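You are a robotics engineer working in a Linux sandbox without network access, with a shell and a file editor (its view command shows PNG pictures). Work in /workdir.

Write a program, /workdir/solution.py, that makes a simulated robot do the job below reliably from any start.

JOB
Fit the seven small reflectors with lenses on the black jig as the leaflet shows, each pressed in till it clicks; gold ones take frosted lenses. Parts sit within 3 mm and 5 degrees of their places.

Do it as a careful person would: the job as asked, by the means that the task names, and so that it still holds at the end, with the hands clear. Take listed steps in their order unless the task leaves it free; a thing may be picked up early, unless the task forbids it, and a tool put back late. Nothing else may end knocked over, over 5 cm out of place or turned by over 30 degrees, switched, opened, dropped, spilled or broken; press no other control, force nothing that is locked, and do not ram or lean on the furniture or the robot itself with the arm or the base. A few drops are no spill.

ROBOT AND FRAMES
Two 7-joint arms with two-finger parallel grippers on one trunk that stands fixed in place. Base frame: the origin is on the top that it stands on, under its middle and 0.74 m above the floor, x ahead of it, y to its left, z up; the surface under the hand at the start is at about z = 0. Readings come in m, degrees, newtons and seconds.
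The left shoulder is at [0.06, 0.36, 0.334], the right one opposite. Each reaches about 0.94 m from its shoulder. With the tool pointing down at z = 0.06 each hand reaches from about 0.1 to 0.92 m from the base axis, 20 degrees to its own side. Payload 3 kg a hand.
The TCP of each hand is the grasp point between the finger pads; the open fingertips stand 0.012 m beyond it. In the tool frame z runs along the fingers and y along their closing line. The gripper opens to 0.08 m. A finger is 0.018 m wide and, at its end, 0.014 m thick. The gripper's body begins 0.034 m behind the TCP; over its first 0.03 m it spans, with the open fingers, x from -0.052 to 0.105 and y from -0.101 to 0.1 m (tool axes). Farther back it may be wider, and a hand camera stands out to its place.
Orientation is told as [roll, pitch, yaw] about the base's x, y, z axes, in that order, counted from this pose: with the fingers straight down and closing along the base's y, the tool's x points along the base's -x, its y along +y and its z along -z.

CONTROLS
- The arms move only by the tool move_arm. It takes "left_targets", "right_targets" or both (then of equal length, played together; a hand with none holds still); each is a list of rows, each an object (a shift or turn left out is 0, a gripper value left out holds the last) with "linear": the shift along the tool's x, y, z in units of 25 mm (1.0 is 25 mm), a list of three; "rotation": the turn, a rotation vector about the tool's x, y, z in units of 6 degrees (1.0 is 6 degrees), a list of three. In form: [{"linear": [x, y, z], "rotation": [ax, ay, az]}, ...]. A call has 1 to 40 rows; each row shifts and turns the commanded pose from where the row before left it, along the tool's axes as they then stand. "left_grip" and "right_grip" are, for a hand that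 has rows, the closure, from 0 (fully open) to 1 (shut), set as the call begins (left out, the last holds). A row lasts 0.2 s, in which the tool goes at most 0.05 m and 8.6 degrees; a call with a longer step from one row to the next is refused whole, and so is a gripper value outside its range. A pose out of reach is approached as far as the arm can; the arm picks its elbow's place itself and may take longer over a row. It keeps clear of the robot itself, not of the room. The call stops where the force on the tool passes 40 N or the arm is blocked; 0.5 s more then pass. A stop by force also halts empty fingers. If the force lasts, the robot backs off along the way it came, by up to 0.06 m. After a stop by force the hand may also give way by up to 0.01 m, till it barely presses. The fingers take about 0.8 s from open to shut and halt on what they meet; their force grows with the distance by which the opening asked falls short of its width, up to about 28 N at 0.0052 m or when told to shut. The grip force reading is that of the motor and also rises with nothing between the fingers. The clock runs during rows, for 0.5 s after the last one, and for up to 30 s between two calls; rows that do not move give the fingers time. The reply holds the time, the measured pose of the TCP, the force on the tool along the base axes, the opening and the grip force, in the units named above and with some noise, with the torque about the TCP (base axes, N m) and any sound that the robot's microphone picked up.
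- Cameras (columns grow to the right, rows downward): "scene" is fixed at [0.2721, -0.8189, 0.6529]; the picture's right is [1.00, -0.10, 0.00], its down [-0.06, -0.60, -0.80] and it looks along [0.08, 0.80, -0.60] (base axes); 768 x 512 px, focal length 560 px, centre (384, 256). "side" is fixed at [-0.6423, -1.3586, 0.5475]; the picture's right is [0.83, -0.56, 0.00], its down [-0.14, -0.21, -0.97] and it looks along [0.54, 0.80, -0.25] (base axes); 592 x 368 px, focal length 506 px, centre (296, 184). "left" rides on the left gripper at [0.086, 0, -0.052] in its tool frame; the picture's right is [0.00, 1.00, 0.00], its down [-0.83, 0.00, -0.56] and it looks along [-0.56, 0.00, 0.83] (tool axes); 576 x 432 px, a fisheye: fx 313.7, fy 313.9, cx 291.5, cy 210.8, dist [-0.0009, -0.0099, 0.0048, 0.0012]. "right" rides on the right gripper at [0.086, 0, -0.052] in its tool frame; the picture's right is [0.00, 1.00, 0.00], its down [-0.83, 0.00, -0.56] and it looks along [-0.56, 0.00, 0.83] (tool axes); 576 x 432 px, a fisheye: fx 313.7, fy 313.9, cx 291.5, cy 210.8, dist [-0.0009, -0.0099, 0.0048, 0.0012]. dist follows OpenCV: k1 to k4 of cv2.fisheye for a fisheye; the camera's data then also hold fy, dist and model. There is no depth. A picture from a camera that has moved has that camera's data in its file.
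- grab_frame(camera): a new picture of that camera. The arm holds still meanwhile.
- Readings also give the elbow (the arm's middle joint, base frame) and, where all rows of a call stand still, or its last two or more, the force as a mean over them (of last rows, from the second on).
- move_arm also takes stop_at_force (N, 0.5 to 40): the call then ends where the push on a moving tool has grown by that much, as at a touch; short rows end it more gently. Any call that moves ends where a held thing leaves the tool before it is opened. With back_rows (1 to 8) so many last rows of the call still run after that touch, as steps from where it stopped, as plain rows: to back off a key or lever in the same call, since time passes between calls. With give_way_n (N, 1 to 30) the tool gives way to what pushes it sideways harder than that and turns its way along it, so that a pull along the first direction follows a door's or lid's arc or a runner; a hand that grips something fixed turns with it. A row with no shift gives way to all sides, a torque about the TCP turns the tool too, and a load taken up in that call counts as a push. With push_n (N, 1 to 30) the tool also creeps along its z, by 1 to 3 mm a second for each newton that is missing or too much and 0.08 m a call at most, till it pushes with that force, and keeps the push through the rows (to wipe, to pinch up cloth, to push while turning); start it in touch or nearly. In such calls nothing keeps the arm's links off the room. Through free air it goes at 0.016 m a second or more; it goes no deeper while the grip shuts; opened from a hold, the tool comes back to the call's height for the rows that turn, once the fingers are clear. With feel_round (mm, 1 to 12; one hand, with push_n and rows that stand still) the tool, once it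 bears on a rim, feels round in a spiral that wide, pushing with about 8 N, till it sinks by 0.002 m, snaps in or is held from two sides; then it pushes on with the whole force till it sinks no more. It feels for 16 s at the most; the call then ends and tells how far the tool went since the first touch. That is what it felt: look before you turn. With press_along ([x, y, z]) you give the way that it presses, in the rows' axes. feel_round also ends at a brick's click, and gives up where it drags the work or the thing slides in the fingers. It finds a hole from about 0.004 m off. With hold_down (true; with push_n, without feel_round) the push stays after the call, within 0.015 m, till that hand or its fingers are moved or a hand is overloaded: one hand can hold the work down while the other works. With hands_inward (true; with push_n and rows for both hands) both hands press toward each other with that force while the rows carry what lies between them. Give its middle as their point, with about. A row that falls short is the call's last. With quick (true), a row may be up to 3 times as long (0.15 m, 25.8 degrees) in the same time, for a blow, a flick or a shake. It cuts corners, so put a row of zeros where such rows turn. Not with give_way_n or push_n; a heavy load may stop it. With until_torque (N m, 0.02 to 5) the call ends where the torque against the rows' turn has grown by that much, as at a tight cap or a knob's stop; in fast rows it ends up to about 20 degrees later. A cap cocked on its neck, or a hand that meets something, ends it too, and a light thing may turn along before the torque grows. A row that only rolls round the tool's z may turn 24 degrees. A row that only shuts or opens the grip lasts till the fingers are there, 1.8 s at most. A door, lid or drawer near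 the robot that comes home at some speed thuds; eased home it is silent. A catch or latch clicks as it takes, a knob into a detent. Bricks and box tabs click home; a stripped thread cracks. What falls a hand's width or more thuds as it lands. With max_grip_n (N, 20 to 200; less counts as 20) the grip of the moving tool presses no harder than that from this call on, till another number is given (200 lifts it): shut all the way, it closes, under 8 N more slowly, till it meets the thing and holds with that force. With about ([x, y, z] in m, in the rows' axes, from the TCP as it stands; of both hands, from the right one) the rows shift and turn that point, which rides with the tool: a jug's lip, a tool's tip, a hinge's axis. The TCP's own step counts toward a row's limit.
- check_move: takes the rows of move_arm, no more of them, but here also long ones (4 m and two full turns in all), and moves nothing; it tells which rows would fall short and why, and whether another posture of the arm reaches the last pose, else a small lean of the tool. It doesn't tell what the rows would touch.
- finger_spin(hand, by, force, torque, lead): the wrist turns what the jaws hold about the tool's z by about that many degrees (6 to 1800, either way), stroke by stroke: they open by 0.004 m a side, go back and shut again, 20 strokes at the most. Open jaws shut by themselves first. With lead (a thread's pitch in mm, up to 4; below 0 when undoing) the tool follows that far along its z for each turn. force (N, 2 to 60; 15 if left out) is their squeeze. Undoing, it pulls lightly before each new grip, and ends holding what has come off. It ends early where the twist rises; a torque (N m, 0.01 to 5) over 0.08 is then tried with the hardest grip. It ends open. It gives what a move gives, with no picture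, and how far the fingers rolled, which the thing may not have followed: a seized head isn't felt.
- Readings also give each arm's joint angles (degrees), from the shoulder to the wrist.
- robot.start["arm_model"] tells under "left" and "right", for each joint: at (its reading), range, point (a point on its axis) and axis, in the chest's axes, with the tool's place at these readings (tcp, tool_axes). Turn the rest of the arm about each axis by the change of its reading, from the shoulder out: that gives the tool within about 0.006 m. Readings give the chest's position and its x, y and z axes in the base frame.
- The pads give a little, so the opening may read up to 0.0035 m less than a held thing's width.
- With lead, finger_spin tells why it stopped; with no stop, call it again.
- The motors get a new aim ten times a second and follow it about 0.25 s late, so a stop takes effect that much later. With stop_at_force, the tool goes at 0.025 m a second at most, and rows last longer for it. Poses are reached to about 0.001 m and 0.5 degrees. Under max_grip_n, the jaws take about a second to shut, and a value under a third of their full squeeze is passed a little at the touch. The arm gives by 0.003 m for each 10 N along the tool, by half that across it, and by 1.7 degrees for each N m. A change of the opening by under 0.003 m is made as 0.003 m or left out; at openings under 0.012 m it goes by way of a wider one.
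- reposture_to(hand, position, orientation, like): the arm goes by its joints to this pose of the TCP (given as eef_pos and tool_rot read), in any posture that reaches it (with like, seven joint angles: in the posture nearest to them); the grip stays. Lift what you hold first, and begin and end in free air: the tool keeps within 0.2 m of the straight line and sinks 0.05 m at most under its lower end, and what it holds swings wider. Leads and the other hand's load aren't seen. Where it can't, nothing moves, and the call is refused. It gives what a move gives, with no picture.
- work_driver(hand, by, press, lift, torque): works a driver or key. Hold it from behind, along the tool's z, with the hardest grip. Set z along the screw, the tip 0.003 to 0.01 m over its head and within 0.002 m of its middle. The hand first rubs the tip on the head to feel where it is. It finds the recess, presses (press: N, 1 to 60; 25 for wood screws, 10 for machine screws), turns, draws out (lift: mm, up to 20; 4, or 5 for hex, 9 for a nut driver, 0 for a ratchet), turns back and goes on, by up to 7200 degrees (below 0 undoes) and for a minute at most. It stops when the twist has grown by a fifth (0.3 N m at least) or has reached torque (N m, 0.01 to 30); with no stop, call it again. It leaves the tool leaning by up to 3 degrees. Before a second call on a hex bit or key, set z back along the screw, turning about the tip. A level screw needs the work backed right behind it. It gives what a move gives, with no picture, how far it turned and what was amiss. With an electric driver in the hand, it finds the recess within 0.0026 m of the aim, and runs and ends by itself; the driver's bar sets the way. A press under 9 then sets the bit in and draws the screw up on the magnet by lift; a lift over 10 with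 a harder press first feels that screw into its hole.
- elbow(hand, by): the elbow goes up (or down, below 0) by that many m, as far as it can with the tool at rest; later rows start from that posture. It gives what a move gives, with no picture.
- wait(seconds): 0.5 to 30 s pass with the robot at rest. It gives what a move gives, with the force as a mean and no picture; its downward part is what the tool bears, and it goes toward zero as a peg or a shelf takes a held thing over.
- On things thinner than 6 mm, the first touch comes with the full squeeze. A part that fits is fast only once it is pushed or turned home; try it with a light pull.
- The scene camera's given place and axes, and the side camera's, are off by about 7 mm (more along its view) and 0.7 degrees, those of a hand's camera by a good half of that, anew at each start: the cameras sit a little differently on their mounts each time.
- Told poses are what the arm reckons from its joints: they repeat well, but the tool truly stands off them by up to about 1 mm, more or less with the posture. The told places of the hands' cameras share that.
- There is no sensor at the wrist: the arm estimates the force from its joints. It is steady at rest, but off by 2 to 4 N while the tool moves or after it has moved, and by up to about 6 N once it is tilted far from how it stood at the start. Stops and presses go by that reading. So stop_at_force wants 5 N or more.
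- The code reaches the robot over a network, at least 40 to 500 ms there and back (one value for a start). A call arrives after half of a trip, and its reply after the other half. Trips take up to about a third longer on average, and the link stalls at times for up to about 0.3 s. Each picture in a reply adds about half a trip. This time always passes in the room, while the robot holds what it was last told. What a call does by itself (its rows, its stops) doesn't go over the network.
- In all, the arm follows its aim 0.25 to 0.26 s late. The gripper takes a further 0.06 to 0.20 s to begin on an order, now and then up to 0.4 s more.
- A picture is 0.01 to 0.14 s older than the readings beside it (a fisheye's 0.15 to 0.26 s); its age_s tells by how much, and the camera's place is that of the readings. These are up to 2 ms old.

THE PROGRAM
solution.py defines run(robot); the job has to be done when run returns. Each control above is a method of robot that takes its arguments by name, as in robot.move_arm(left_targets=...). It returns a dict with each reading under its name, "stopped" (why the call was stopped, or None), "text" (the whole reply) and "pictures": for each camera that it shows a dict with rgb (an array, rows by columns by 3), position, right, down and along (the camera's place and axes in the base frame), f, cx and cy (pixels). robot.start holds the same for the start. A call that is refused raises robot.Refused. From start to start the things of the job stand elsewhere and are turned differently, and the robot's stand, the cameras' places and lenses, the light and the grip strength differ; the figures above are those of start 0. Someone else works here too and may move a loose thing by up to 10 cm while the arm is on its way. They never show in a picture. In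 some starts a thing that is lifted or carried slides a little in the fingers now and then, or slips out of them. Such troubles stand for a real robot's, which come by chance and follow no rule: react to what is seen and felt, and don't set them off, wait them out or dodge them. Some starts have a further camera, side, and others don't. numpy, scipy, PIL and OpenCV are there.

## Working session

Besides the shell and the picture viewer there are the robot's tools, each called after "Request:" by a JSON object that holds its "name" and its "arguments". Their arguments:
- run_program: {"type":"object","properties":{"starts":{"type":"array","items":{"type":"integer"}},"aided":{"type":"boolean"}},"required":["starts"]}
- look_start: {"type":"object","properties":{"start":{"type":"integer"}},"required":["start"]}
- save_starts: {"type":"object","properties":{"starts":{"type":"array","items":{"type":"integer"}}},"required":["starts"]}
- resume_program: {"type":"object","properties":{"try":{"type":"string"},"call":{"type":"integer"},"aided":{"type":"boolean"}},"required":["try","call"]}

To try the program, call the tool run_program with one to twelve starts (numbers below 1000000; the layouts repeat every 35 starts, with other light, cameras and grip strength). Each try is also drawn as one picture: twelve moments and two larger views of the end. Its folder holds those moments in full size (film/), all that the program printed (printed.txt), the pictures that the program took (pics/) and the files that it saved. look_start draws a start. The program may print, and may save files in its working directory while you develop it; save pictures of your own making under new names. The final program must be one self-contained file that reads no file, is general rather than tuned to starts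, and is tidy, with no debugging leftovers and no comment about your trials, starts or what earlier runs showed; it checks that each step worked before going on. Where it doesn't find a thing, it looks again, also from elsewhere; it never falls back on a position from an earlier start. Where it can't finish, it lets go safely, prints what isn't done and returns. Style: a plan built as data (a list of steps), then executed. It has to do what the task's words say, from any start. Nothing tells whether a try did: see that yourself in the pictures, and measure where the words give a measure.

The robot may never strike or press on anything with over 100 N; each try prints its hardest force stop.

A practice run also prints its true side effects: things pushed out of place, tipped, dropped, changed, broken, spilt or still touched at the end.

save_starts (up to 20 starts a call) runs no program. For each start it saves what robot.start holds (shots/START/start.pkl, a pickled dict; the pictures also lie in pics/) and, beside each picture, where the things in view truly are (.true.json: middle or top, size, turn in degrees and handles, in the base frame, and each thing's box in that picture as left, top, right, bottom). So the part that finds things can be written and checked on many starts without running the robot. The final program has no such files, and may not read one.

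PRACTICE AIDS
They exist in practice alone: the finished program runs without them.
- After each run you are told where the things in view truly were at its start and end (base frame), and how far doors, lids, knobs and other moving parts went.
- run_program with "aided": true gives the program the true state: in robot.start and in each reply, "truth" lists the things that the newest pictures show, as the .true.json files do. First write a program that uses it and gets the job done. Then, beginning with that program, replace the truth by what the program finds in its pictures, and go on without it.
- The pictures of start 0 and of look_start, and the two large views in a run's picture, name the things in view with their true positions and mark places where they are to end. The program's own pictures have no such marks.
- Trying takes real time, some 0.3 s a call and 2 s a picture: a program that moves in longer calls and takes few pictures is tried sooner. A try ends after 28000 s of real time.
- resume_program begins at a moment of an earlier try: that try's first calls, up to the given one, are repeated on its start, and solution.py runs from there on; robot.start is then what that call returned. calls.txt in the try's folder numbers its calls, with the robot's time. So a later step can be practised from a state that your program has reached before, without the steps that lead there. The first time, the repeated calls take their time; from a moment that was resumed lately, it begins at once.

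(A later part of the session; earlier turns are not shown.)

Request:
{"name": "run_program", "arguments": {"starts": [0,4,23], "aided": true}}

```text
start 0: the program ran to its end; ended at 65 s after 46 calls; force stops 0; side effects: none; picture: runs/005_start0/film.png
truly, at the start (base frame, m): small clear lens middle [0.241, 0.35, 0.008], turned -86.0 degrees; small clear lens middle [0.285, 0.284, 0.008], turned -86.0 degrees; small frosted lens middle [0.323, 0.355, 0.008], turned -86.0 degrees; small frosted lens middle [0.368, 0.289, 0.008], turned -86.0 degrees; small frosted lens middle [0.331, 0.219, 0.008], turned -86.0 degrees; small clear lens middle [0.204, 0.28, 0.008], turned -86.0 degrees; small clear lens middle [0.249, 0.212, 0.008], turned -86.0 degrees; small silver reflector middle [0.389, -0.269, 0.021], turned -99.0 degrees; small silver reflector middle [0.258, -0.318, 0.021], turned -99.0 degrees; small gold reflector middle [0.309, -0.257, 0.021], turned -99.0 degrees; small gold reflector middle [0.339, -0.331, 0.021], turned -99.0 degrees; small gold reflector middle [0.286, -0.389, 0.021], turned -99.0 degrees; small silver reflector middle [0.42, -0.342, 0.021], turned -99.0 degrees; small silver reflector middle [0.368, -0.402, 0.021], turned -99.0 degrees; lens fitting leaflet middle [0.612, -0.092, 0.133], turned -88.0 degrees; dark green tray middle [0.286, 0.284, 0.006], turned -86.0 degrees
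truly, at the end (base frame, m): small clear lens middle [0.241, 0.35, 0.008], turned -86.0 degrees; small clear lens middle [0.285, 0.284, 0.008], turned -86.0 degrees; small frosted lens middle [0.323, 0.355, 0.008], turned -86.0 degrees; small frosted lens middle [0.368, 0.289, 0.008], turned -86.0 degrees; small frosted lens middle [0.331, 0.219, 0.008], turned -86.0 degrees; small clear lens middle [0.204, 0.28, 0.008], turned -86.0 degrees; small clear lens middle [0.249, 0.212, 0.008], turned -86.0 degrees; small silver reflector middle [0.389, -0.269, 0.021], turned -99.0 degrees; small silver reflector middle [0.258, -0.318, 0.021], turned -99.0 degrees; small gold reflector middle [0.309, -0.257, 0.021], turned -99.0 degrees; small gold reflector middle [0.339, -0.331, 0.021], turned -99.0 degrees; small gold reflector middle [0.286, -0.389, 0.021], turned -99.0 degrees; small silver reflector middle [0.42, -0.342, 0.021], turned -99.0 degrees; small silver reflector middle [0.368, -0.402, 0.021], turned -99.0 degrees; dark green tray middle [0.286, 0.284, 0.006], turned -86.0 degrees; maroon tray middle [0.338, -0.33, 0.006], turned -99.0 degrees
frosted lens', 'centre': [0.368, 0.289, 0.008], 'size': [0.055, 0.055, 0.008], 'yaw': -86.0, 'tilt': 0, 'foot_top_z': [0.004, 0.012]}, {'name': 'small frosted lens', 'centre': [0.331, 0.219, 0.008], 'size': [0.055, 0.055, 0.008], 'yaw': -86.0, 'tilt': 0, 'foot_top_z': [0.004, 0.012]}, {'name': 'small clear lens', 'centre': [0.204, 0.28, 0.008], 'size': [0.055, 0.055, 0.008], 'yaw': -86.0, 'tilt': 0, 'foot_top_z': [0.004, 0.012]}, {'name': 'small clear lens', 'centre': [0.249, 0.212, 0.008], 'size': [0.055, 0.055, 0.008], 'yaw': -86.0, 'tilt': 0, 'foot_top_z': [0.004, 0.012]}, {'name': 'small silver reflector', 'centre':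 [0.389, -0.269, 0.021], 'size': [0.05, 0.048, 0.034], 'yaw': -99.0, 'tilt': 0, 'foot_top_z': [0.004, 0.038]}, {'name': 'small silver reflector', 'centre': [0.258, -0.318, 0.021], 'size': [0.05, 0.048, 0.034], 'yaw': -99.0, 'tilt': 0, 'foot_top_z': [0.004, 0.038]}, {'name': 'small gold reflector', 'centre': [0.309, -0.257, 0.021], 'size': [0.05, 0.048, 0.034], 'yaw': -99.0, 'tilt': 0, 'foot_top_z': [0.004, 0.038]}, {'name': 'small gold reflector', 'centre': [0.339, -0.331, 0.021], 'size': [0.05, 0.048, 0.034], 'yaw': -99.0, 'tilt': 0, 'foot_top_z': [0.004, 0.038]}, {'name': 'small gold reflector', 'centre': [0.286, -0.389, 0.021], 'size': [0.05, 0.048, 0.034], 'yaw': -99.0, 'tilt': 0, 'foot_top_z': [0.004, 0.038]}, {'name': 'small silver reflector', 'centre': [0.42, -0.342, 0.021], 'size': [0.05, 0.048, 0.034], 'yaw': -99.0, 'tilt': 0, 'foot_top_z': [0.004, 0.038]}, {'name': 'small silver reflector', 'centre': [0.368, -0.402, 0.021], 'size': [0.05, 0.048, 0.034], 'yaw': -99.0, 'tilt': 0, 'foot_top_z': [0.004, 0.038]}, {'name': 'lens fitting leaflet', 'centre': [0.612, -0.092, 0.133], 'size': [0.42, 0.193, 0.265], 'yaw': -88.0, 'tilt': 0, 'foot_top_z': [0.0, 0.265]}, {'name': 'dark green tray', 'centre': [0.286, 0.284, 0.006], 'size': [0.25, 0.27, 0.012], 'yaw': -86.0, 'tilt': 0, 'foot_top_z': [0.0, 0.012]}], 'pictures': {}}
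go [ 0.375  -0.0228  0.2   ] t 61.6 [0.3748, -0.023, 0.2003] [0.0, -0.1, 0.3] F [1.5, 0.4, -0.7] T [-0.04, 0.22, 0.08] op 0.08 0.0 stop None J [65.0, -2.9, -18.1, 143.8, -1.6, 38.9, 47.8] [] {'hardest press of base, trunk or arm so far': '65 N', 'stops so far': 1}
go [ 0.42 -0.42  0.32] t 64.4 [0.4191, -0.4207, 0.3185] [0.1, 0.0, -0.1] F [-0.5, 0.8, 0.0] T [-0.03, 0.07, 0.07] op 0.08 0.1 stop None J [36.1, -42.9, -41.8, 150.3, -29.4, 67.4, 15.2] [] {'hardest press of base, trunk or arm so far': '65 N', 'stops so far': 1}

start 4: the program ran to its end; ended at 61 s after 46 calls; force stops 0; side effects: none; picture: runs/005_start4/film.png
truly, at the start (base frame, m): small clear lens middle [0.269, 0.533, 0.008], turned -75.0 degrees; small clear lens middle [0.325, 0.477, 0.008], turned -75.0 degrees; small frosted lens middle [0.348, 0.554, 0.008], turned -75.0 degrees; small frosted lens middle [0.405, 0.498, 0.008], turned -75.0 degrees; small frosted lens middle [0.383, 0.422, 0.008], turned -75.0 degrees; small clear lens middle [0.246, 0.458, 0.008], turned -75.0 degrees; small clear lens middle [0.304, 0.4, 0.008], turned -75.0 degrees; small silver reflector middle [0.275, -0.05, 0.021], turned -98.0 degrees; small silver reflector middle [0.145, -0.102, 0.021], turned -98.0 degrees; small gold reflector middle [0.194, -0.04, 0.021], turned -98.0 degrees; small gold reflector middle [0.226, -0.113, 0.021], turned -98.0 degrees; small gold reflector middle [0.174, -0.173, 0.021], turned -98.0 degrees; small silver reflector middle [0.307, -0.123, 0.021], turned -98.0 degrees; small silver reflector middle [0.257, -0.184, 0.021], turned -98.0 degrees; dark green tray middle [0.326, 0.477, 0.006], turned -75.0 degrees; lens fitting leaflet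 middle [0.611, 0.174, 0.133], turned -88.0 degrees
truly, at the end (base frame, m): small clear lens middle [0.269, 0.533, 0.008], turned -75.0 degrees; small clear lens middle [0.325, 0.477, 0.008], turned -75.0 degrees; small frosted lens middle [0.348, 0.554, 0.008], turned -75.0 degrees; small frosted lens middle [0.405, 0.498, 0.008], turned -75.0 degrees; small frosted lens middle [0.383, 0.422, 0.008], turned -75.0 degrees; small clear lens middle [0.246, 0.458, 0.008], turned -75.0 degrees; small clear lens middle [0.304, 0.4, 0.008], turned -75.0 degrees; small silver reflector middle [0.275, -0.05, 0.021], turned -98.0 degrees; small silver reflector middle [0.145, -0.102, 0.021], turned -98.0 degrees; small gold reflector middle [0.194, -0.04, 0.021], turned -98.0 degrees; small gold reflector middle [0.226, -0.113, 0.021], turned -98.0 degrees; small gold reflector middle [0.174, -0.173, 0.021], turned -98.0 degrees; small silver reflector middle [0.307, -0.123, 0.021], turned -98.0 degrees; small silver reflector middle [0.257, -0.184, 0.021], turned -98.0 degrees; dark green tray middle [0.326, 0.477, 0.006], turned -75.0 degrees; lens fitting leaflet middle [0.611, 0.174, 0.133], turned -88.0 degrees
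d lens', 'centre': [0.348, 0.554, 0.008], 'size': [0.055, 0.055, 0.008], 'yaw': -75.0, 'tilt': 0, 'foot_top_z': [0.004, 0.012]}, {'name': 'small frosted lens', 'centre': [0.405, 0.498, 0.008], 'size': [0.055, 0.055, 0.008], 'yaw': -75.0, 'tilt': 0, 'foot_top_z': [0.004, 0.012]}, {'name': 'small frosted lens', 'centre': [0.383, 0.422, 0.008], 'size': [0.055, 0.055, 0.008], 'yaw': -75.0, 'tilt': 0, 'foot_top_z': [0.004, 0.012]}, {'name': 'small clear lens', 'centre': [0.246, 0.458, 0.008], 'size': [0.055, 0.055, 0.008], 'yaw': -75.0, 'tilt': 0, 'foot_top_z': [0.004, 0.012]}, {'name': 'small clear lens', 'centre': [0.304, 0.4, 0.008], 'size': [0.055, 0.055, 0.008], 'yaw': -75.0, 'tilt': 0, 'foot_top_z': [0.004, 0.012]}, {'name': 'small silver reflector', 'centre': [0.275, -0.05, 0.021], 'size': [0.05, 0.048, 0.034], 'yaw': -98.0, 'tilt': 0, 'foot_top_z': [0.004, 0.038]}, {'name': 'small silver reflector', 'centre': [0.145, -0.102, 0.021], 'size': [0.05, 0.048, 0.034], 'yaw': -98.0, 'tilt': 0, 'foot_top_z': [0.004, 0.038]}, {'name': 'small gold reflector', 'centre': [0.194, -0.04, 0.021], 'size': [0.05, 0.048, 0.034], 'yaw': -98.0, 'tilt': 0, 'foot_top_z': [0.004, 0.038]}, {'name': 'small gold reflector', 'centre': [0.226, -0.113, 0.021], 'size': [0.05, 0.048, 0.034], 'yaw': -98.0, 'tilt': 0, 'foot_top_z': [0.004, 0.038]}, {'name': 'small gold reflector', 'centre': [0.174, -0.173, 0.021], 'size': [0.05, 0.048, 0.034], 'yaw': -98.0, 'tilt': 0, 'foot_top_z': [0.004, 0.038]}, {'name': 'small silver reflector', 'centre': [0.307, -0.123, 0.021], 'size': [0.05, 0.048, 0.034], 'yaw': -98.0, 'tilt': 0, 'foot_top_z': [0.004, 0.038]}, {'name': 'small silver reflector', 'centre': [0.257, -0.184, 0.021], 'size': [0.05, 0.048, 0.034], 'yaw': -98.0, 'tilt': 0, 'foot_top_z': [0.004, 0.038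]}, {'name': 'lens fitting leaflet', 'centre': [0.611, 0.174, 0.133], 'size': [0.42, 0.193, 0.265], 'yaw': -88.0, 'tilt': 0, 'foot_top_z': [0.0, 0.265]}, {'name': 'dark green tray', 'centre': [0.326, 0.477, 0.006], 'size': [0.25, 0.27, 0.012], 'yaw': -75.0, 'tilt': 0, 'foot_top_z': [0.0, 0.012]}], 'pictures': {}}
go [0.375  0.1826 0.2   ] t 56.9 [0.3755, 0.1824, 0.2] [-0.1, -0.1, 0.1] F [1.9, -1.6, 2.1] T [0.02, 0.19, 0.08] op 0.0799 0.0 stop None J [80.1, 23.7, -21.9, 108.6, 11.1, 49.9, 52.6] [] {}
go [ 0.42 -0.42  0.32] t 60.7 [0.4177, -0.4217, 0.3191] [0.1, 0.1, -0.3] F [-1.0, 1.7, 1.2] T [-0.22, -0.15, -0.02] op 0.0799 0.1 stop None J [42.3, -47.5, -46.8, 149.8, -34.5, 70.7, 19.7] [] {}

start 23: the program ran to its end; ended at 75 s after 46 calls; force stops 0; side effects: none; picture: runs/005_start23/film.png
truly, at the start (base frame, m): small clear lens middle [0.248, 0.316, 0.008], turned -96.0 degrees; small clear lens middle [0.28, 0.245, 0.008], turned -96.0 degrees; small frosted lens middle [0.329, 0.309, 0.008], turned -96.0 degrees; small frosted lens middle [0.362, 0.236, 0.008], turned -96.0 degrees; small frosted lens middle [0.315, 0.173, 0.008], turned -96.0 degrees; small clear lens middle [0.199, 0.254, 0.008], turned -96.0 degrees; small clear lens middle [0.233, 0.18, 0.008], turned -96.0 degrees; small silver reflector middle [0.318, -0.274, 0.021], turned -91.0 degrees; small silver reflector middle [0.195, -0.341, 0.021], turned -91.0 degrees; small gold reflector middle [0.236, -0.274, 0.021], turned -91.0 degrees; small gold reflector middle [0.277, -0.343, 0.021], turned -91.0 degrees; small gold reflector middle [0.233, -0.409, 0.021], turned -91.0 degrees; small silver reflector middle [0.359, -0.342, 0.021], turned -91.0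 degrees; small silver reflector middle [0.316, -0.409, 0.021], turned -91.0 degrees; lens fitting leaflet middle [0.573, -0.087, 0.133], turned -89.0 degrees; maroon tray middle [0.276, -0.343, 0.006], turned -91.0 degrees
truly, at the end (base frame, m): small clear lens middle [0.248, 0.316, 0.008], turned -96.0 degrees; small clear lens middle [0.28, 0.245, 0.008], turned -96.0 degrees; small frosted lens middle [0.329, 0.309, 0.008], turned -96.0 degrees; small frosted lens middle [0.362, 0.236, 0.008], turned -96.0 degrees; small frosted lens middle [0.315, 0.173, 0.008], turned -96.0 degrees; small clear lens middle [0.199, 0.254, 0.008], turned -96.0 degrees; small clear lens middle [0.233, 0.18, 0.008], turned -96.0 degrees; small silver reflector middle [0.318, -0.274, 0.021], turned -91.0 degrees; small silver reflector middle [0.195, -0.341, 0.021], turned -91.0 degrees; small gold reflector middle [0.236, -0.274, 0.021], turned -91.0 degrees; small gold reflector middle [0.277, -0.343, 0.021], turned -91.0 degrees; small gold reflector middle [0.233, -0.409, 0.021], turned -91.0 degrees; small silver reflector middle [0.359, -0.342, 0.021], turned -91.0 degrees; small silver reflector middle [0.316, -0.409, 0.021], turned -91.0 degrees; dark green tray middle [0.281, 0.244, 0.006], turned -96.0 degrees; lens fitting leaflet middle [0.573, -0.087, 0.133], turned -89.0 degrees
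osted lens', 'centre': [0.362, 0.236, 0.008], 'size': [0.055, 0.055, 0.008], 'yaw': -96.0, 'tilt': 0, 'foot_top_z': [0.004, 0.012]}, {'name': 'small frosted lens', 'centre': [0.315, 0.173, 0.008], 'size': [0.055, 0.055, 0.008], 'yaw': -96.0, 'tilt': 0, 'foot_top_z': [0.004, 0.012]}, {'name': 'small clear lens', 'centre': [0.199, 0.254, 0.008], 'size': [0.055, 0.055, 0.008], 'yaw': -96.0, 'tilt': 0, 'foot_top_z': [0.004, 0.012]}, {'name': 'small clear lens', 'centre': [0.233, 0.18, 0.008], 'size': [0.055, 0.055, 0.008], 'yaw': -96.0, 'tilt': 0, 'foot_top_z': [0.004, 0.012]}, {'name': 'small silver reflector', 'centre': [0.318, -0.274, 0.021], 'size': [0.05, 0.048, 0.034], 'yaw': -91.0, 'tilt': 0, 'foot_top_z': [0.004, 0.038]}, {'name': 'small silver reflector', 'centre': [0.195, -0.341, 0.021], 'size': [0.05, 0.048, 0.034], 'yaw': -91.0, 'tilt': 0, 'foot_top_z': [0.004, 0.038]}, {'name': 'small gold reflector', 'centre': [0.236, -0.274, 0.021], 'size': [0.05, 0.048, 0.034], 'yaw': -91.0, 'tilt': 0, 'foot_top_z': [0.004, 0.038]}, {'name': 'small gold reflector', 'centre': [0.277, -0.343, 0.021], 'size': [0.05, 0.048, 0.034], 'yaw': -91.0, 'tilt': 0, 'foot_top_z': [0.004, 0.038]}, {'name': 'small gold reflector', 'centre': [0.233, -0.409, 0.021], 'size': [0.05, 0.048, 0.034], 'yaw': -91.0, 'tilt': 0, 'foot_top_z': [0.004, 0.038]}, {'name': 'small silver reflector', 'centre': [0.359, -0.342, 0.021], 'size': [0.05, 0.048, 0.034], 'yaw': -91.0, 'tilt': 0, 'foot_top_z': [0.004, 0.038]}, {'name': 'small silver reflector', 'centre': [0.316, -0.409, 0.021], 'size': [0.05, 0.048, 0.034], 'yaw': -91.0, 'tilt': 0, 'foot_top_z': [0.004, 0.038]}, {'name': 'lens fitting leaflet', 'centre': [0.573, -0.087, 0.133], 'size': [0.42, 0.193, 0.265], 'yaw': -89.0, 'tilt': 0, 'foot_top_z': [0.0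, 0.265]}, {'name': 'dark green tray', 'centre': [0.281, 0.244, 0.006], 'size': [0.25, 0.27, 0.012], 'yaw': -96.0, 'tilt': 0, 'foot_top_z': [0.0, 0.012]}], 'pictures': {}}
go [ 0.375  -0.0485  0.2   ] t 72.0 [0.374, -0.0483, 0.2009] [-0.3, -0.3, 0.1] F [0.1, 0.5, -0.3] T [-0.14, 0.21, 0.18] op 0.08 0.0 stop None J [61.2, -5.9, -16.6, 147.1, -3.4, 38.6, 47.2] [] {'hardest press of base, trunk or arm so far': '35 N', 'stops so far': 1}
go [ 0.42 -0.42  0.32] t 74.9 [0.4197, -0.4205, 0.3189] [0.4, 0.1, -0.2] F [-0.2, 1.1, 0.2] T [0.08, -0.15, 0.13] op 0.08 0.1 stop None J [34.6, -41.9, -40.6, 150.3, -27.8, 66.8, 14.1] [] {'hardest press of base, trunk or arm so far': '35 N', 'stops so far': 1}
```

```bash
cd /workdir; for s in 0 23; do cut -c1-330 runs/005_start$s/printed.txt; echo; done
```

```text
go [0.5514 0.2477 0.34  ] t 1.0 [0.5512, 0.2473, 0.3396] [0.0, 0.0, -0.1] F [0.4, 0.3, -0.8] T [-0.04, 0.05, 0.04] op 0.08 0.0 stop None J [7.8, -7.7, 4.9, 126.3, 0.7, 61.4, 12.2] [] {}
go [0.42 0.42 0.32] t 3.6 [0.4204, 0.4202, 0.32] [0.1, 0.0, -0.1] F [-0.3, -0.1, -0.4] T [0.16, -0.04, 0.13] op 0.08 0.2 stop None J [-1.5, -32.2, -7.5, 151.6, -4.7, 60.5, -5.7] [] {}
go [ 0.6078 -0.1698  0.34  ] t 4.6 [0.6075, -0.1698, 0.3398] [-0.1, 0.0, 0.0] F [0.2, -0.4, -0.4] T [0.09, 0.04, -0.11] op 0.08 0.0 stop None J [13.3, 5.1, 6.0, 110.9, -0.7, 64.0, 19.6] [] {}
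go [ 0.42 -0.42  0.32] t 6.8 [0.4198, -0.4201, 0.3198] [0.1, -0.1, 0.1] F [-0.2, -1.7, 1.3] T [0.24, 0.21, 0.02] op 0.08 0.1 stop None J [0.2, -32.4, -9.2, 151.7, -5.5, 60.4, -4.9] [] {}
go [0.42 0.3  0.3 ] t 9.2 [0.4199, 0.3012, 0.3005] [0.0, 24.8, 0.1] F [-0.5, 1.2, 1.0] T [0.03, 0.0, 0.2] op 0.08 0.1 stop None J [5.8, -14.3, 1.7, 136.6, 3.5, 82.4, 6.2] [] {}
go [ 0.385  -0.0228  0.13  ] t 12.4 [0.3838, -0.0232, 0.13] [-0.2, 20.4, 0.0] F [-1.2, 1.1, 0.0] T [0.01, -0.04, 0.08] op 0.08 0.0 stop None J [25.9, 18.6, 20.0, 126.5, 10.7, 50.7, 37.9] [] {}
go [ 0.355  -0.0028  0.12  ] t 15.7 [0.3552, -0.0029, 0.1195] [-0.2, -0.1, 74.8] F [0.9, 0.6, -0.1] T [0.01, 0.0, 0.09] op 0.08 0.0 stop None J [79.1, 10.6, -26.8, 143.7, 10.1, 27.0, 118.6] [] {}
go [ 0.355  -0.0428  0.12  ] t 20.4 [0.3557, -0.0425, 0.1194] [-0.1, 0.1, -75.1] F [-0.3, -0.6, 0.3] T [0.22, 0.0, 0.01] op 0.08 0.0 stop None J [58.6, 13.4, -4.7, 137.6, 2.4, 29.2, -23.1] [] {}
go [ 0.375  -0.0228  0.06  ] t 23.5 [0.3748, -0.0229, 0.0607] [-0.2, -0.2, 0.5] F [-0.2, -0.2, -0.4] T [0.05, 0.04, 0.19] op 0.08 0.0 stop None J [68.8, 22.8, -15.8, 137.1, 16.6, 21.4, 39.2] [] {}
still t 24.4 [0.3748, -0.0228, 0.0607] [-0.2, -0.2, 0.4] F [-0.2, -0.1, -0.3] T [0.04, 0.03, 0.19] op 0.08 0.0 stop None J [68.7, 22.7, -15.8, 137.1, 16.6, 21.4, 39.1] [] {}
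still t 25.3 [0.3747, -0.0228, 0.0607] [-0.2, -0.2, 0.4] F [-0.3, -0.2, -0.3] T [0.07, 0.02, 0.19] op 0.08 0.0 stop None J [68.7, 22.7, -15.8, 137.1, 16.6, 21.4, 39.1] [] {}
still t 26.1 [0.3748, -0.0228, 0.0607] [-0.2, -0.2, 0.4] F [-0.2, -0.3, -0.4] T [0.06, 0.03, 0.2] op 0.08 0.0 stop None J [68.7, 22.8, -15.8, 137.1, 16.6, 21.4, 39.1] [] {}
small t 26.9 [0.3748, -0.0228, 0.0607] [-0.2, -0.2, 0.4] F [-0.2, -0.3, -0.4] T [0.05, 0.0, 0.18] op 0.08 0.1 stop None J [68.7, 22.8, -15.8, 137.1, 16.6, 21.4, 39.1] [] {}
small t 27.8 [0.3736, -0.0229, 0.0606] [-0.2, -0.2, 0.4] F [-0.1, -0.6, -0.5] T [0.15, 0.04, 0.11] op 0.08 0.1 stop None J [68.8, 22.7, -15.8, 137.3, 16.5, 21.3, 39.2] [] {}
small t 28.6 [0.3737, -0.0228, 0.0606] [-0.2, -0.2, 0.4] F [-0.1, -0.5, -0.5] T [0.12, 0.04, 0.14] op 0.08 0.1 stop None J [68.8, 22.7, -15.8, 137.3, 16.5, 21.3, 39.2] [] {}
small t 29.4 [0.3751, -0.0228, 0.0607] [-0.2, -0.2, 0.4] F [-0.1, -0.1, -0.2] T [0.05, -0.01, 0.19] op 0.08 0.1 stop None J [68.7, 22.8, -15.8, 137.1, 16.5, 21.4, 39.1] [] {}
wait t 31.1 [0.3751, -0.0228, 0.0607] [-0.2, -0.2, 0.4] F [0.0, -0.1, -0.1] T [0.06, 0.03, 0.17] op 0.08 0.0 stop None J [68.7, 22.8, -15.8, 137.1, 16.5, 21.4, 39.1] [] {}
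{'stopped': None, 'text': "left hand would fall short: row 2, 3 (row 2: the arm would meet the robot's body; short by 0.169 m and 0.0 degrees; no clear posture reaches the last pose from here)", 'left hand would fall short': "row 2, 3 (row 2: the arm would meet the robot's body; short by 0.169 m and 0.0 degrees; no clear posture
go [ 0.375  -0.0228  0.2   ] t 33.3 [0.3751, -0.0241, 0.2002] [0.4, 0.1, 0.0] F [-0.2, 0.3, 0.2] T [0.02, 0.04, 0.14] op 0.08 0.1 stop None J [72.6, 3.0, -21.9, 136.6, 1.5, 41.0, 49.6] [] {}
go [0.42 0.42 0.32] t 36.6 [0.4028, 0.2581, 0.2723] [0.0, 0.2, -0.4] F [-0.6, -0.1, 1.0] T [0.03, -0.11, 0.07] op 0.08 0.0 stop stopped in row 10 (left hand): the arm was blocked (forearm on something outside); the commanded pose is now the measured one J [47.7, -34.1, -31.6, 156.6, -20.8, 55.4, 32.6] [] {'the left forearm leant
go [ 0.42 -0.3   0.3 ] t 38.4 [0.4204, -0.2996, 0.2998] [0.0, 25.1, 0.1] F [2.1, 0.3, -1.8] T [0.1, 0.16, 0.09] op 0.08 0.1 stop None J [7.7, -13.9, 0.0, 136.4, 3.3, 82.5, 6.5] [] {'hardest press of base, trunk or arm so far': '65 N', 'stops so far': 1}
go [ 0.385  -0.0228  0.13  ] t 41.2 [0.3845, -0.0223, 0.1302] [-0.1, 20.0, -0.1] F [1.2, -1.4, -1.6] T [0.23, 0.04, -0.01] op 0.08 0.1 stop None J [24.9, 14.0, 17.3, 132.6, 12.0, 49.7, 33.3] [] {'hardest press of base, trunk or arm so far': '65 N', 'stops so far': 1}
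go [ 0.355  -0.0428  0.12  ] t 44.6 [0.3558, -0.0433, 0.1199] [0.3, 0.0, -75.0] F [-2.4, -2.4, 0.9] T [0.3, -0.14, 0.01] op 0.08 0.0 stop None J [69.0, 5.4, -21.2, 150.4, 4.3, 24.3, 118.9] [] {'hardest press of base, trunk or arm so far': '65 N', 'stops so far': 1}
go [ 0.355  -0.0028  0.12  ] t 49.4 [0.3548, -0.0028, 0.1196] [0.0, 0.2, 75.1] F [-0.2, -0.5, 0.3] T [0.1, -0.1, 0.03] op 0.08 0.0 stop None J [52.2, 8.9, -1.7, 144.6, 0.4, 26.7, -24.8] [] {'hardest press of base, trunk or arm so far': '65 N', 'stops so far': 1}
go [ 0.375  -0.0228  0.06  ] t 52.4 [0.3743, -0.0227, 0.0598] [-0.1, 0.2, -0.3] F [-1.4, 0.1, 0.2] T [-0.04, -0.04, 0.17] op 0.08 0.0 stop None J [62.3, 19.1, -13.0, 143.5, 13.6, 18.5, 37.5] [] {'hardest press of base, trunk or arm so far': '65 N', 'stops so far': 1}
still t 53.4 [0.3744, -0.0227, 0.0599] [-0.1, 0.1, -0.2] F [-1.4, 0.0, 0.2] T [-0.03, -0.05, 0.18] op 0.08 0.0 stop None J [62.3, 19.0, -13.0, 143.6, 13.5, 18.5, 37.4] [] {'hardest press of base, trunk or arm so far': '65 N', 'stops so far': 1}
still t 54.2 [0.3743, -0.0227, 0.0599] [-0.1, 0.1, -0.3] F [-1.4, 0.0, 0.2] T [-0.03, -0.05, 0.18] op 0.08 0.1 stop None J [62.3, 19.0, -13.0, 143.6, 13.5, 18.5, 37.4] [] {'hardest press of base, trunk or arm so far': '65 N', 'stops so far': 1}
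still t 55.0 [0.3743, -0.0227, 0.0599] [-0.1, 0.1, -0.3] F [-1.4, 0.0, 0.2] T [-0.04, -0.05, 0.17] op 0.08 0.0 stop None J [62.3, 19.0, -13.0, 143.6, 13.5, 18.5, 37.4] [] {'hardest press of base, trunk or arm so far': '65 N', 'stops so far': 1}
small t 55.9 [0.3744, -0.0227, 0.0599] [-0.1, 0.1, -0.3] F [-1.4, 0.1, 0.2] T [-0.04, -0.05, 0.18] op 0.08 0.0 stop None J [62.3, 19.0, -13.0, 143.6, 13.5, 18.5, 37.4] [] {'hardest press of base, trunk or arm so far': '65 N', 'stops so far': 1}
small t 56.8 [0.3743, -0.0227, 0.0599] [-0.1, 0.1, -0.3] F [-1.4, 0.1, 0.2] T [-0.04, -0.04, 0.17] op 0.08 0.1 stop None J [62.3, 19.0, -13.0, 143.6, 13.5, 18.5, 37.4] [] {'hardest press of base, trunk or arm so far': '65 N', 'stops so far': 1}
small t 57.6 [0.3732, -0.0226, 0.06] [-0.1, 0.1, -0.3] F [-1.0, 0.0, 0.0] T [0.04, -0.04, 0.1] op 0.08 0.0 stop None J [62.4, 19.0, -12.9, 143.7, 13.5, 18.4, 37.5] [] {'hardest press of base, trunk or arm so far': '65 N', 'stops so far': 1}
small t 58.4 [0.3747, -0.0228, 0.0595] [-0.1, 0.2, -0.3] F [-1.0, 0.1, 0.7] T [0.08, 0.01, 0.17] op 0.08 0.1 stop None J [62.3, 19.1, -12.9, 143.5, 13.5, 18.5, 37.4] [] {'hardest press of base, trunk or arm so far': '65 N', 'stops so far': 1}
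wait t 60.0 [0.3747, -0.0228, 0.0596] [-0.1, 0.1, -0.3] F [-1.1, 0.1, 0.6] T [0.08, 0.01, 0.18] op 0.08 0.1 stop None J [62.3, 19.1, -13.0, 143.6, 13.5, 18.5, 37.4] [] {'hardest press of base, trunk or arm so far': '65 N', 'stops so far': 1}
{'stopped': None, 'text': "right hand would fall short: row 2, 3 (row 2: the arm would meet the robot's body; short by 0.203 m and 0.0 degrees; no clear posture reaches the last pose from here)", 'right hand would fall short': "row 2, 3 (row 2: the arm would meet the robot's body; short by 0.203 m and 0.0 degrees; no clear postu
go [ 0.375  -0.0228  0.2   ] t 61.6 [0.3748, -0.023, 0.2003] [0.0, -0.1, 0.3] F [1.5, 0.4, -0.7] T [-0.04, 0.22, 0.08] op 0.08 0.0 stop None J [65.0, -2.9, -18.1, 143.8, -1.6, 38.9, 47.8] [] {'hardest press of base, trunk or arm so far': '65 N', 'stops so far': 1}
go [ 0.42 -0.42  0.32] t 64.4 [0.4191, -0.4207, 0.3185] [0.1, 0.0, -0.1] F [-0.5, 0.8, 0.0] T [-0.03, 0.07, 0.07] op 0.08 0.1 stop None J [36.1, -42.9, -41.8, 150.3, -29.4, 67.4, 15.2] [] {'hardest press of base, trunk or arm so far': '65 N', 'stops so far': 1}

go [0.4858 0.2786 0.34  ] t 1.1 [0.4857, 0.2786, 0.3405] [0.0, -0.1, 0.0] F [0.5, -0.5, -0.8] T [-0.01, 0.1, -0.17] op 0.08 0.0 stop None J [7.2, -20.2, 3.4, 138.8, 1.3, 61.3, 9.7] [] {}
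go [0.42 0.42 0.32] t 2.9 [0.4197, 0.42, 0.3199] [-0.2, -0.1, -0.1] F [0.0, -1.4, 0.5] T [0.13, -0.04, -0.02] op 0.08 0.1 stop None J [-0.9, -32.3, -8.2, 151.8, -4.8, 60.4, -5.5] [] {}
go [ 0.4442 -0.1948  0.34  ] t 4.4 [0.4435, -0.1952, 0.34] [0.0, 0.0, 0.0] F [1.5, 0.8, -0.9] T [-0.21, 0.21, -0.12] op 0.08 0.1 stop None J [14.3, -23.3, 8.3, 141.4, 3.8, 61.8, 20.2] [] {}
go [ 0.42 -0.42  0.32] t 6.5 [0.4204, -0.4204, 0.3198] [0.3, 0.1, 0.1] F [0.2, 1.5, -0.3] T [-0.31, -0.02, 0.22] op 0.08 0.1 stop None J [1.5, -32.4, -10.5, 151.5, -6.2, 60.7, -4.4] [] {}
go [0.42 0.3  0.3 ] t 8.4 [0.4203, 0.2995, 0.2998] [0.2, 25.0, -0.2] F [-0.5, -1.0, 0.6] T [0.05, -0.11, -0.19] op 0.08 0.1 stop None J [6.6, -14.0, 1.3, 136.4, 3.3, 82.4, 6.4] [] {}
go [ 0.385  -0.0485  0.13  ] t 12.1 [0.3858, -0.0489, 0.1311] [-0.2, 20.1, 0.1] F [-0.8, -0.1, 0.1] T [0.0, -0.06, -0.19] op 0.08 0.1 stop None J [28.0, 21.1, 19.8, 122.6, 10.0, 51.5, 40.4] [] {}
go [ 0.355  -0.0285  0.12  ] t 16.0 [0.3553, -0.0283, 0.1199] [-0.1, -0.2, 75.4] F [-0.6, -0.8, 0.3] T [0.09, -0.11, 0.02] op 0.08 0.0 stop None J [81.9, 13.5, -27.7, 139.6, 12.6, 29.0, 119.2] [] {}
go [ 0.355  -0.0685  0.12  ] t 21.5 [0.3555, -0.0682, 0.1206] [-0.1, -0.1, -75.7] F [-1.5, 0.1, 0.9] T [-0.06, -0.11, 0.01] op 0.08 0.0 stop None J [58.3, 15.8, -2.8, 133.6, 1.7, 30.6, -21.5] [] {}
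go [ 0.375  -0.0485  0.06  ] t 25.2 [0.3748, -0.0487, 0.0597] [-0.2, 0.1, 0.3] F [0.0, -1.5, 0.6] T [0.15, -0.06, -0.07] op 0.08 0.2 stop None J [69.2, 24.9, -14.8, 133.0, 16.2, 23.5, 41.1] [] {}
still t 27.0 [0.3746, -0.0485, 0.0593] [-0.2, 0.1, 0.3] F [-0.1, -1.4, 0.6] T [0.06, -0.08, -0.03] op 0.08 0.0 stop None J [69.1, 25.0, -14.8, 133.0, 16.2, 23.5, 41.0] [] {}
still t 28.1 [0.3747, -0.0485, 0.0593] [-0.2, 0.1, 0.3] F [0.1, -1.5, 0.6] T [0.06, -0.07, -0.03] op 0.08 0.0 stop None J [69.1, 25.0, -14.8, 133.0, 16.2, 23.5, 41.0] [] {}
still t 29.3 [0.3746, -0.0485, 0.0593] [-0.2, 0.1, 0.3] F [-0.1, -1.5, 0.5] T [0.07, -0.09, -0.03] op 0.08 0.0 stop None J [69.1, 25.0, -14.8, 133.0, 16.2, 23.5, 41.0] [] {}
small t 30.4 [0.3746, -0.0485, 0.0593] [-0.2, 0.1, 0.3] F [0.1, -1.6, 0.6] T [0.08, -0.06, -0.03] op 0.08 0.0 stop None J [69.1, 25.0, -14.8, 133.0, 16.2, 23.5, 41.0] [] {}
small t 31.5 [0.3746, -0.0485, 0.0593] [-0.2, 0.1, 0.3] F [0.0, -1.7, 0.6] T [0.09, -0.08, -0.03] op 0.08 0.0 stop None J [69.1, 25.0, -14.8, 133.0, 16.2, 23.5, 41.0] [] {}
small t 32.6 [0.3736, -0.0488, 0.0592] [-0.2, 0.1, 0.3] F [-0.5, -1.6, 0.8] T [0.16, -0.12, -0.03] op 0.08 0.0 stop None J [69.2, 25.0, -14.8, 133.1, 16.2, 23.4, 41.1] [] {}
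small t 33.7 [0.3746, -0.0486, 0.0593] [-0.2, 0.1, 0.2] F [-1.0, -0.9, 0.3] T [0.01, -0.19, -0.03] op 0.08 0.1 stop None J [69.1, 25.0, -14.8, 133.0, 16.2, 23.5, 41.0] [] {}
wait t 35.6 [0.3747, -0.0487, 0.0593] [-0.2, 0.1, 0.3] F [-0.9, -1.1, 0.3] T [0.04, -0.18, -0.03] op 0.08 0.1 stop None J [69.1, 25.0, -14.8, 133.0, 16.2, 23.5, 41.0] [] {}
{'stopped': None, 'text': 'left hand would fall short: row 2, 3 (row 2: joint 4 at its end (1 is at the shoulder); short by 0.131 m and 0.0 degrees; no clear posture reaches the last pose from here)', 'left hand would fall short': 'row 2, 3 (row 2: joint 4 at its end (1 is at the shoulder); short by 0.131 m and 0.0 degrees; no c
go [ 0.375  -0.0485  0.2   ] t 37.8 [0.3746, -0.0484, 0.2004] [0.2, 0.0, 0.0] F [0.6, 0.0, 0.4] T [-0.11, 0.21, -0.1] op 0.08 0.0 stop None J [73.0, 5.8, -20.5, 133.1, 2.8, 41.7, 50.5] [] {}
go [0.42 0.42 0.32] t 41.0 [0.3955, 0.1728, 0.2548] [0.0, -0.1, -0.4] F [0.0, -1.0, 1.1] T [0.09, 0.05, -0.07] op 0.08 0.0 stop stopped in row 8 (left hand): the arm was blocked (forearm on something outside); the commanded pose is now the measured one J [54.1, -24.7, -25.6, 154.2, -13.8, 49.0, 39.3] [] {'the left forearm leant 
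go [ 0.42 -0.3   0.3 ] t 42.9 [0.42, -0.2995, 0.3001] [0.1, 25.1, -0.1] F [0.5, 0.7, 1.2] T [-0.07, -0.06, 0.15] op 0.08 0.1 stop None J [9.2, -14.1, -1.4, 136.4, 3.1, 82.5, 6.9] [] {'hardest press of base, trunk or arm so far': '35 N', 'stops so far': 1}
go [ 0.385  -0.0485  0.13  ] t 46.2 [0.3846, -0.0492, 0.1295] [-0.1, 20.2, 0.2] F [0.6, -0.7, 0.2] T [0.01, -0.01, 0.08] op 0.08 0.1 stop None J [24.7, 11.6, 15.2, 135.9, 12.8, 49.3, 30.0] [] {'hardest press of base, trunk or arm so far': '35 N', 'stops so far': 1}
go [ 0.355  -0.0685  0.12  ] t 50.3 [0.3551, -0.0683, 0.1209] [0.2, -0.1, -75.1] F [0.8, 0.3, -0.7] T [-0.14, 0.05, 0.14] op 0.08 0.1 stop None J [60.0, 2.6, -15.0, 153.7, 1.2, 23.7, 119.0] [] {'hardest press of base, trunk or arm so far': '35 N', 'stops so far': 1}
go [ 0.355  -0.0285  0.12  ] t 55.8 [0.3547, -0.0285, 0.1201] [0.1, -0.2, 75.0] F [0.5, -1.1, -1.8] T [0.23, -0.14, 0.12] op 0.08 0.1 stop None J [48.6, 6.3, -0.3, 148.4, 0.4, 25.2, -27.0] [] {'hardest press of base, trunk or arm so far': '35 N', 'stops so far': 1}
go [ 0.375  -0.0485  0.06  ] t 59.5 [0.3757, -0.0487, 0.0604] [0.0, 0.0, 0.0] F [0.0, 0.6, 0.0] T [-0.05, -0.2, -0.01] op 0.08 0.1 stop None J [59.1, 17.1, -12.1, 147.0, 12.5, 16.6, 35.4] [] {'hardest press of base, trunk or arm so far': '35 N', 'stops so far': 1}
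still t 61.2 [0.3757, -0.0486, 0.0605] [0.0, 0.0, 0.1] F [-0.1, 0.6, 0.0] T [-0.05, -0.2, -0.01] op 0.08 0.1 stop None J [59.1, 17.1, -12.1, 147.0, 12.5, 16.6, 35.4] [] {'hardest press of base, trunk or arm so far': '35 N', 'stops so far': 1}
still t 62.3 [0.3757, -0.0486, 0.0605] [0.0, 0.0, 0.1] F [-0.1, 0.6, 0.0] T [-0.04, -0.2, -0.02] op 0.08 0.1 stop None J [59.1, 17.1, -12.1, 147.0, 12.5, 16.6, 35.4] [] {'hardest press of base, trunk or arm so far': '35 N', 'stops so far': 1}
still t 63.4 [0.3757, -0.0486, 0.0605] [0.0, 0.0, 0.1] F [0.0, 0.6, 0.0] T [-0.05, -0.2, -0.02] op 0.08 0.1 stop None J [59.1, 17.1, -12.1, 147.0, 12.5, 16.6, 35.4] [] {'hardest press of base, trunk or arm so far': '35 N', 'stops so far': 1}
small t 64.5 [0.3757, -0.0486, 0.0605] [0.0, 0.0, 0.1] F [-0.1, 0.6, 0.0] T [-0.06, -0.19, -0.02] op 0.08 0.0 stop None J [59.1, 17.1, -12.1, 147.0, 12.5, 16.6, 35.4] [] {'hardest press of base, trunk or arm so far': '35 N', 'stops so far': 1}
small t 65.6 [0.3745, -0.0486, 0.0607] [0.1, 0.0, 0.1] F [0.6, 0.6, 0.1] T [-0.01, -0.02, 0.03] op 0.08 0.1 stop None J [59.1, 17.0, -12.1, 147.2, 12.5, 16.5, 35.5] [] {'hardest press of base, trunk or arm so far': '35 N', 'stops so far': 1}
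small t 66.8 [0.3746, -0.0486, 0.0607] [0.1, 0.0, 0.1] F [0.6, 0.6, 0.0] T [-0.02, -0.01, 0.03] op 0.08 0.1 stop None J [59.1, 17.0, -12.1, 147.1, 12.5, 16.5, 35.5] [] {'hardest press of base, trunk or arm so far': '35 N', 'stops so far': 1}
small t 67.9 [0.3757, -0.0485, 0.0604] [0.0, 0.0, 0.1] F [0.2, 1.0, -0.4] T [-0.26, 0.05, 0.0] op 0.08 0.0 stop None J [59.0, 17.1, -12.0, 147.0, 12.5, 16.6, 35.4] [] {'hardest press of base, trunk or arm so far': '35 N', 'stops so far': 1}
wait t 69.8 [0.3757, -0.0485, 0.0604] [0.1, 0.0, 0.1] F [0.2, 1.0, -0.5] T [-0.29, 0.03, -0.01] op 0.08 0.1 stop None J [59.0, 17.1, -12.1, 147.0, 12.5, 16.6, 35.4] [] {'hardest press of base, trunk or arm so far': '35 N', 'stops so far': 1}
{'stopped': None, 'text': 'right hand would fall short: row 2, 3 (row 2: joint 4 at its end (1 is at the shoulder); short by 0.203 m and 0.0 degrees; no clear posture reaches the last pose from here)', 'right hand would fall short': 'row 2, 3 (row 2: joint 4 at its end (1 is at the shoulder); short by 0.203 m and 0.0 degrees; no
go [ 0.375  -0.0485  0.2   ] t 72.0 [0.374, -0.0483, 0.2009] [-0.3, -0.3, 0.1] F [0.1, 0.5, -0.3] T [-0.14, 0.21, 0.18] op 0.08 0.0 stop None J [61.2, -5.9, -16.6, 147.1, -3.4, 38.6, 47.2] [] {'hardest press of base, trunk or arm so far': '35 N', 'stops so far': 1}
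go [ 0.42 -0.42  0.32] t 74.9 [0.4197, -0.4205, 0.3189] [0.4, 0.1, -0.2] F [-0.2, 1.1, 0.2] T [0.08, -0.15, 0.13] op 0.08 0.1 stop None J [34.6, -41.9, -40.6, 150.3, -27.8, 66.8, 14.1] [] {'hardest press of base, trunk or arm so far': '35 N', 'stops so far': 1}
```

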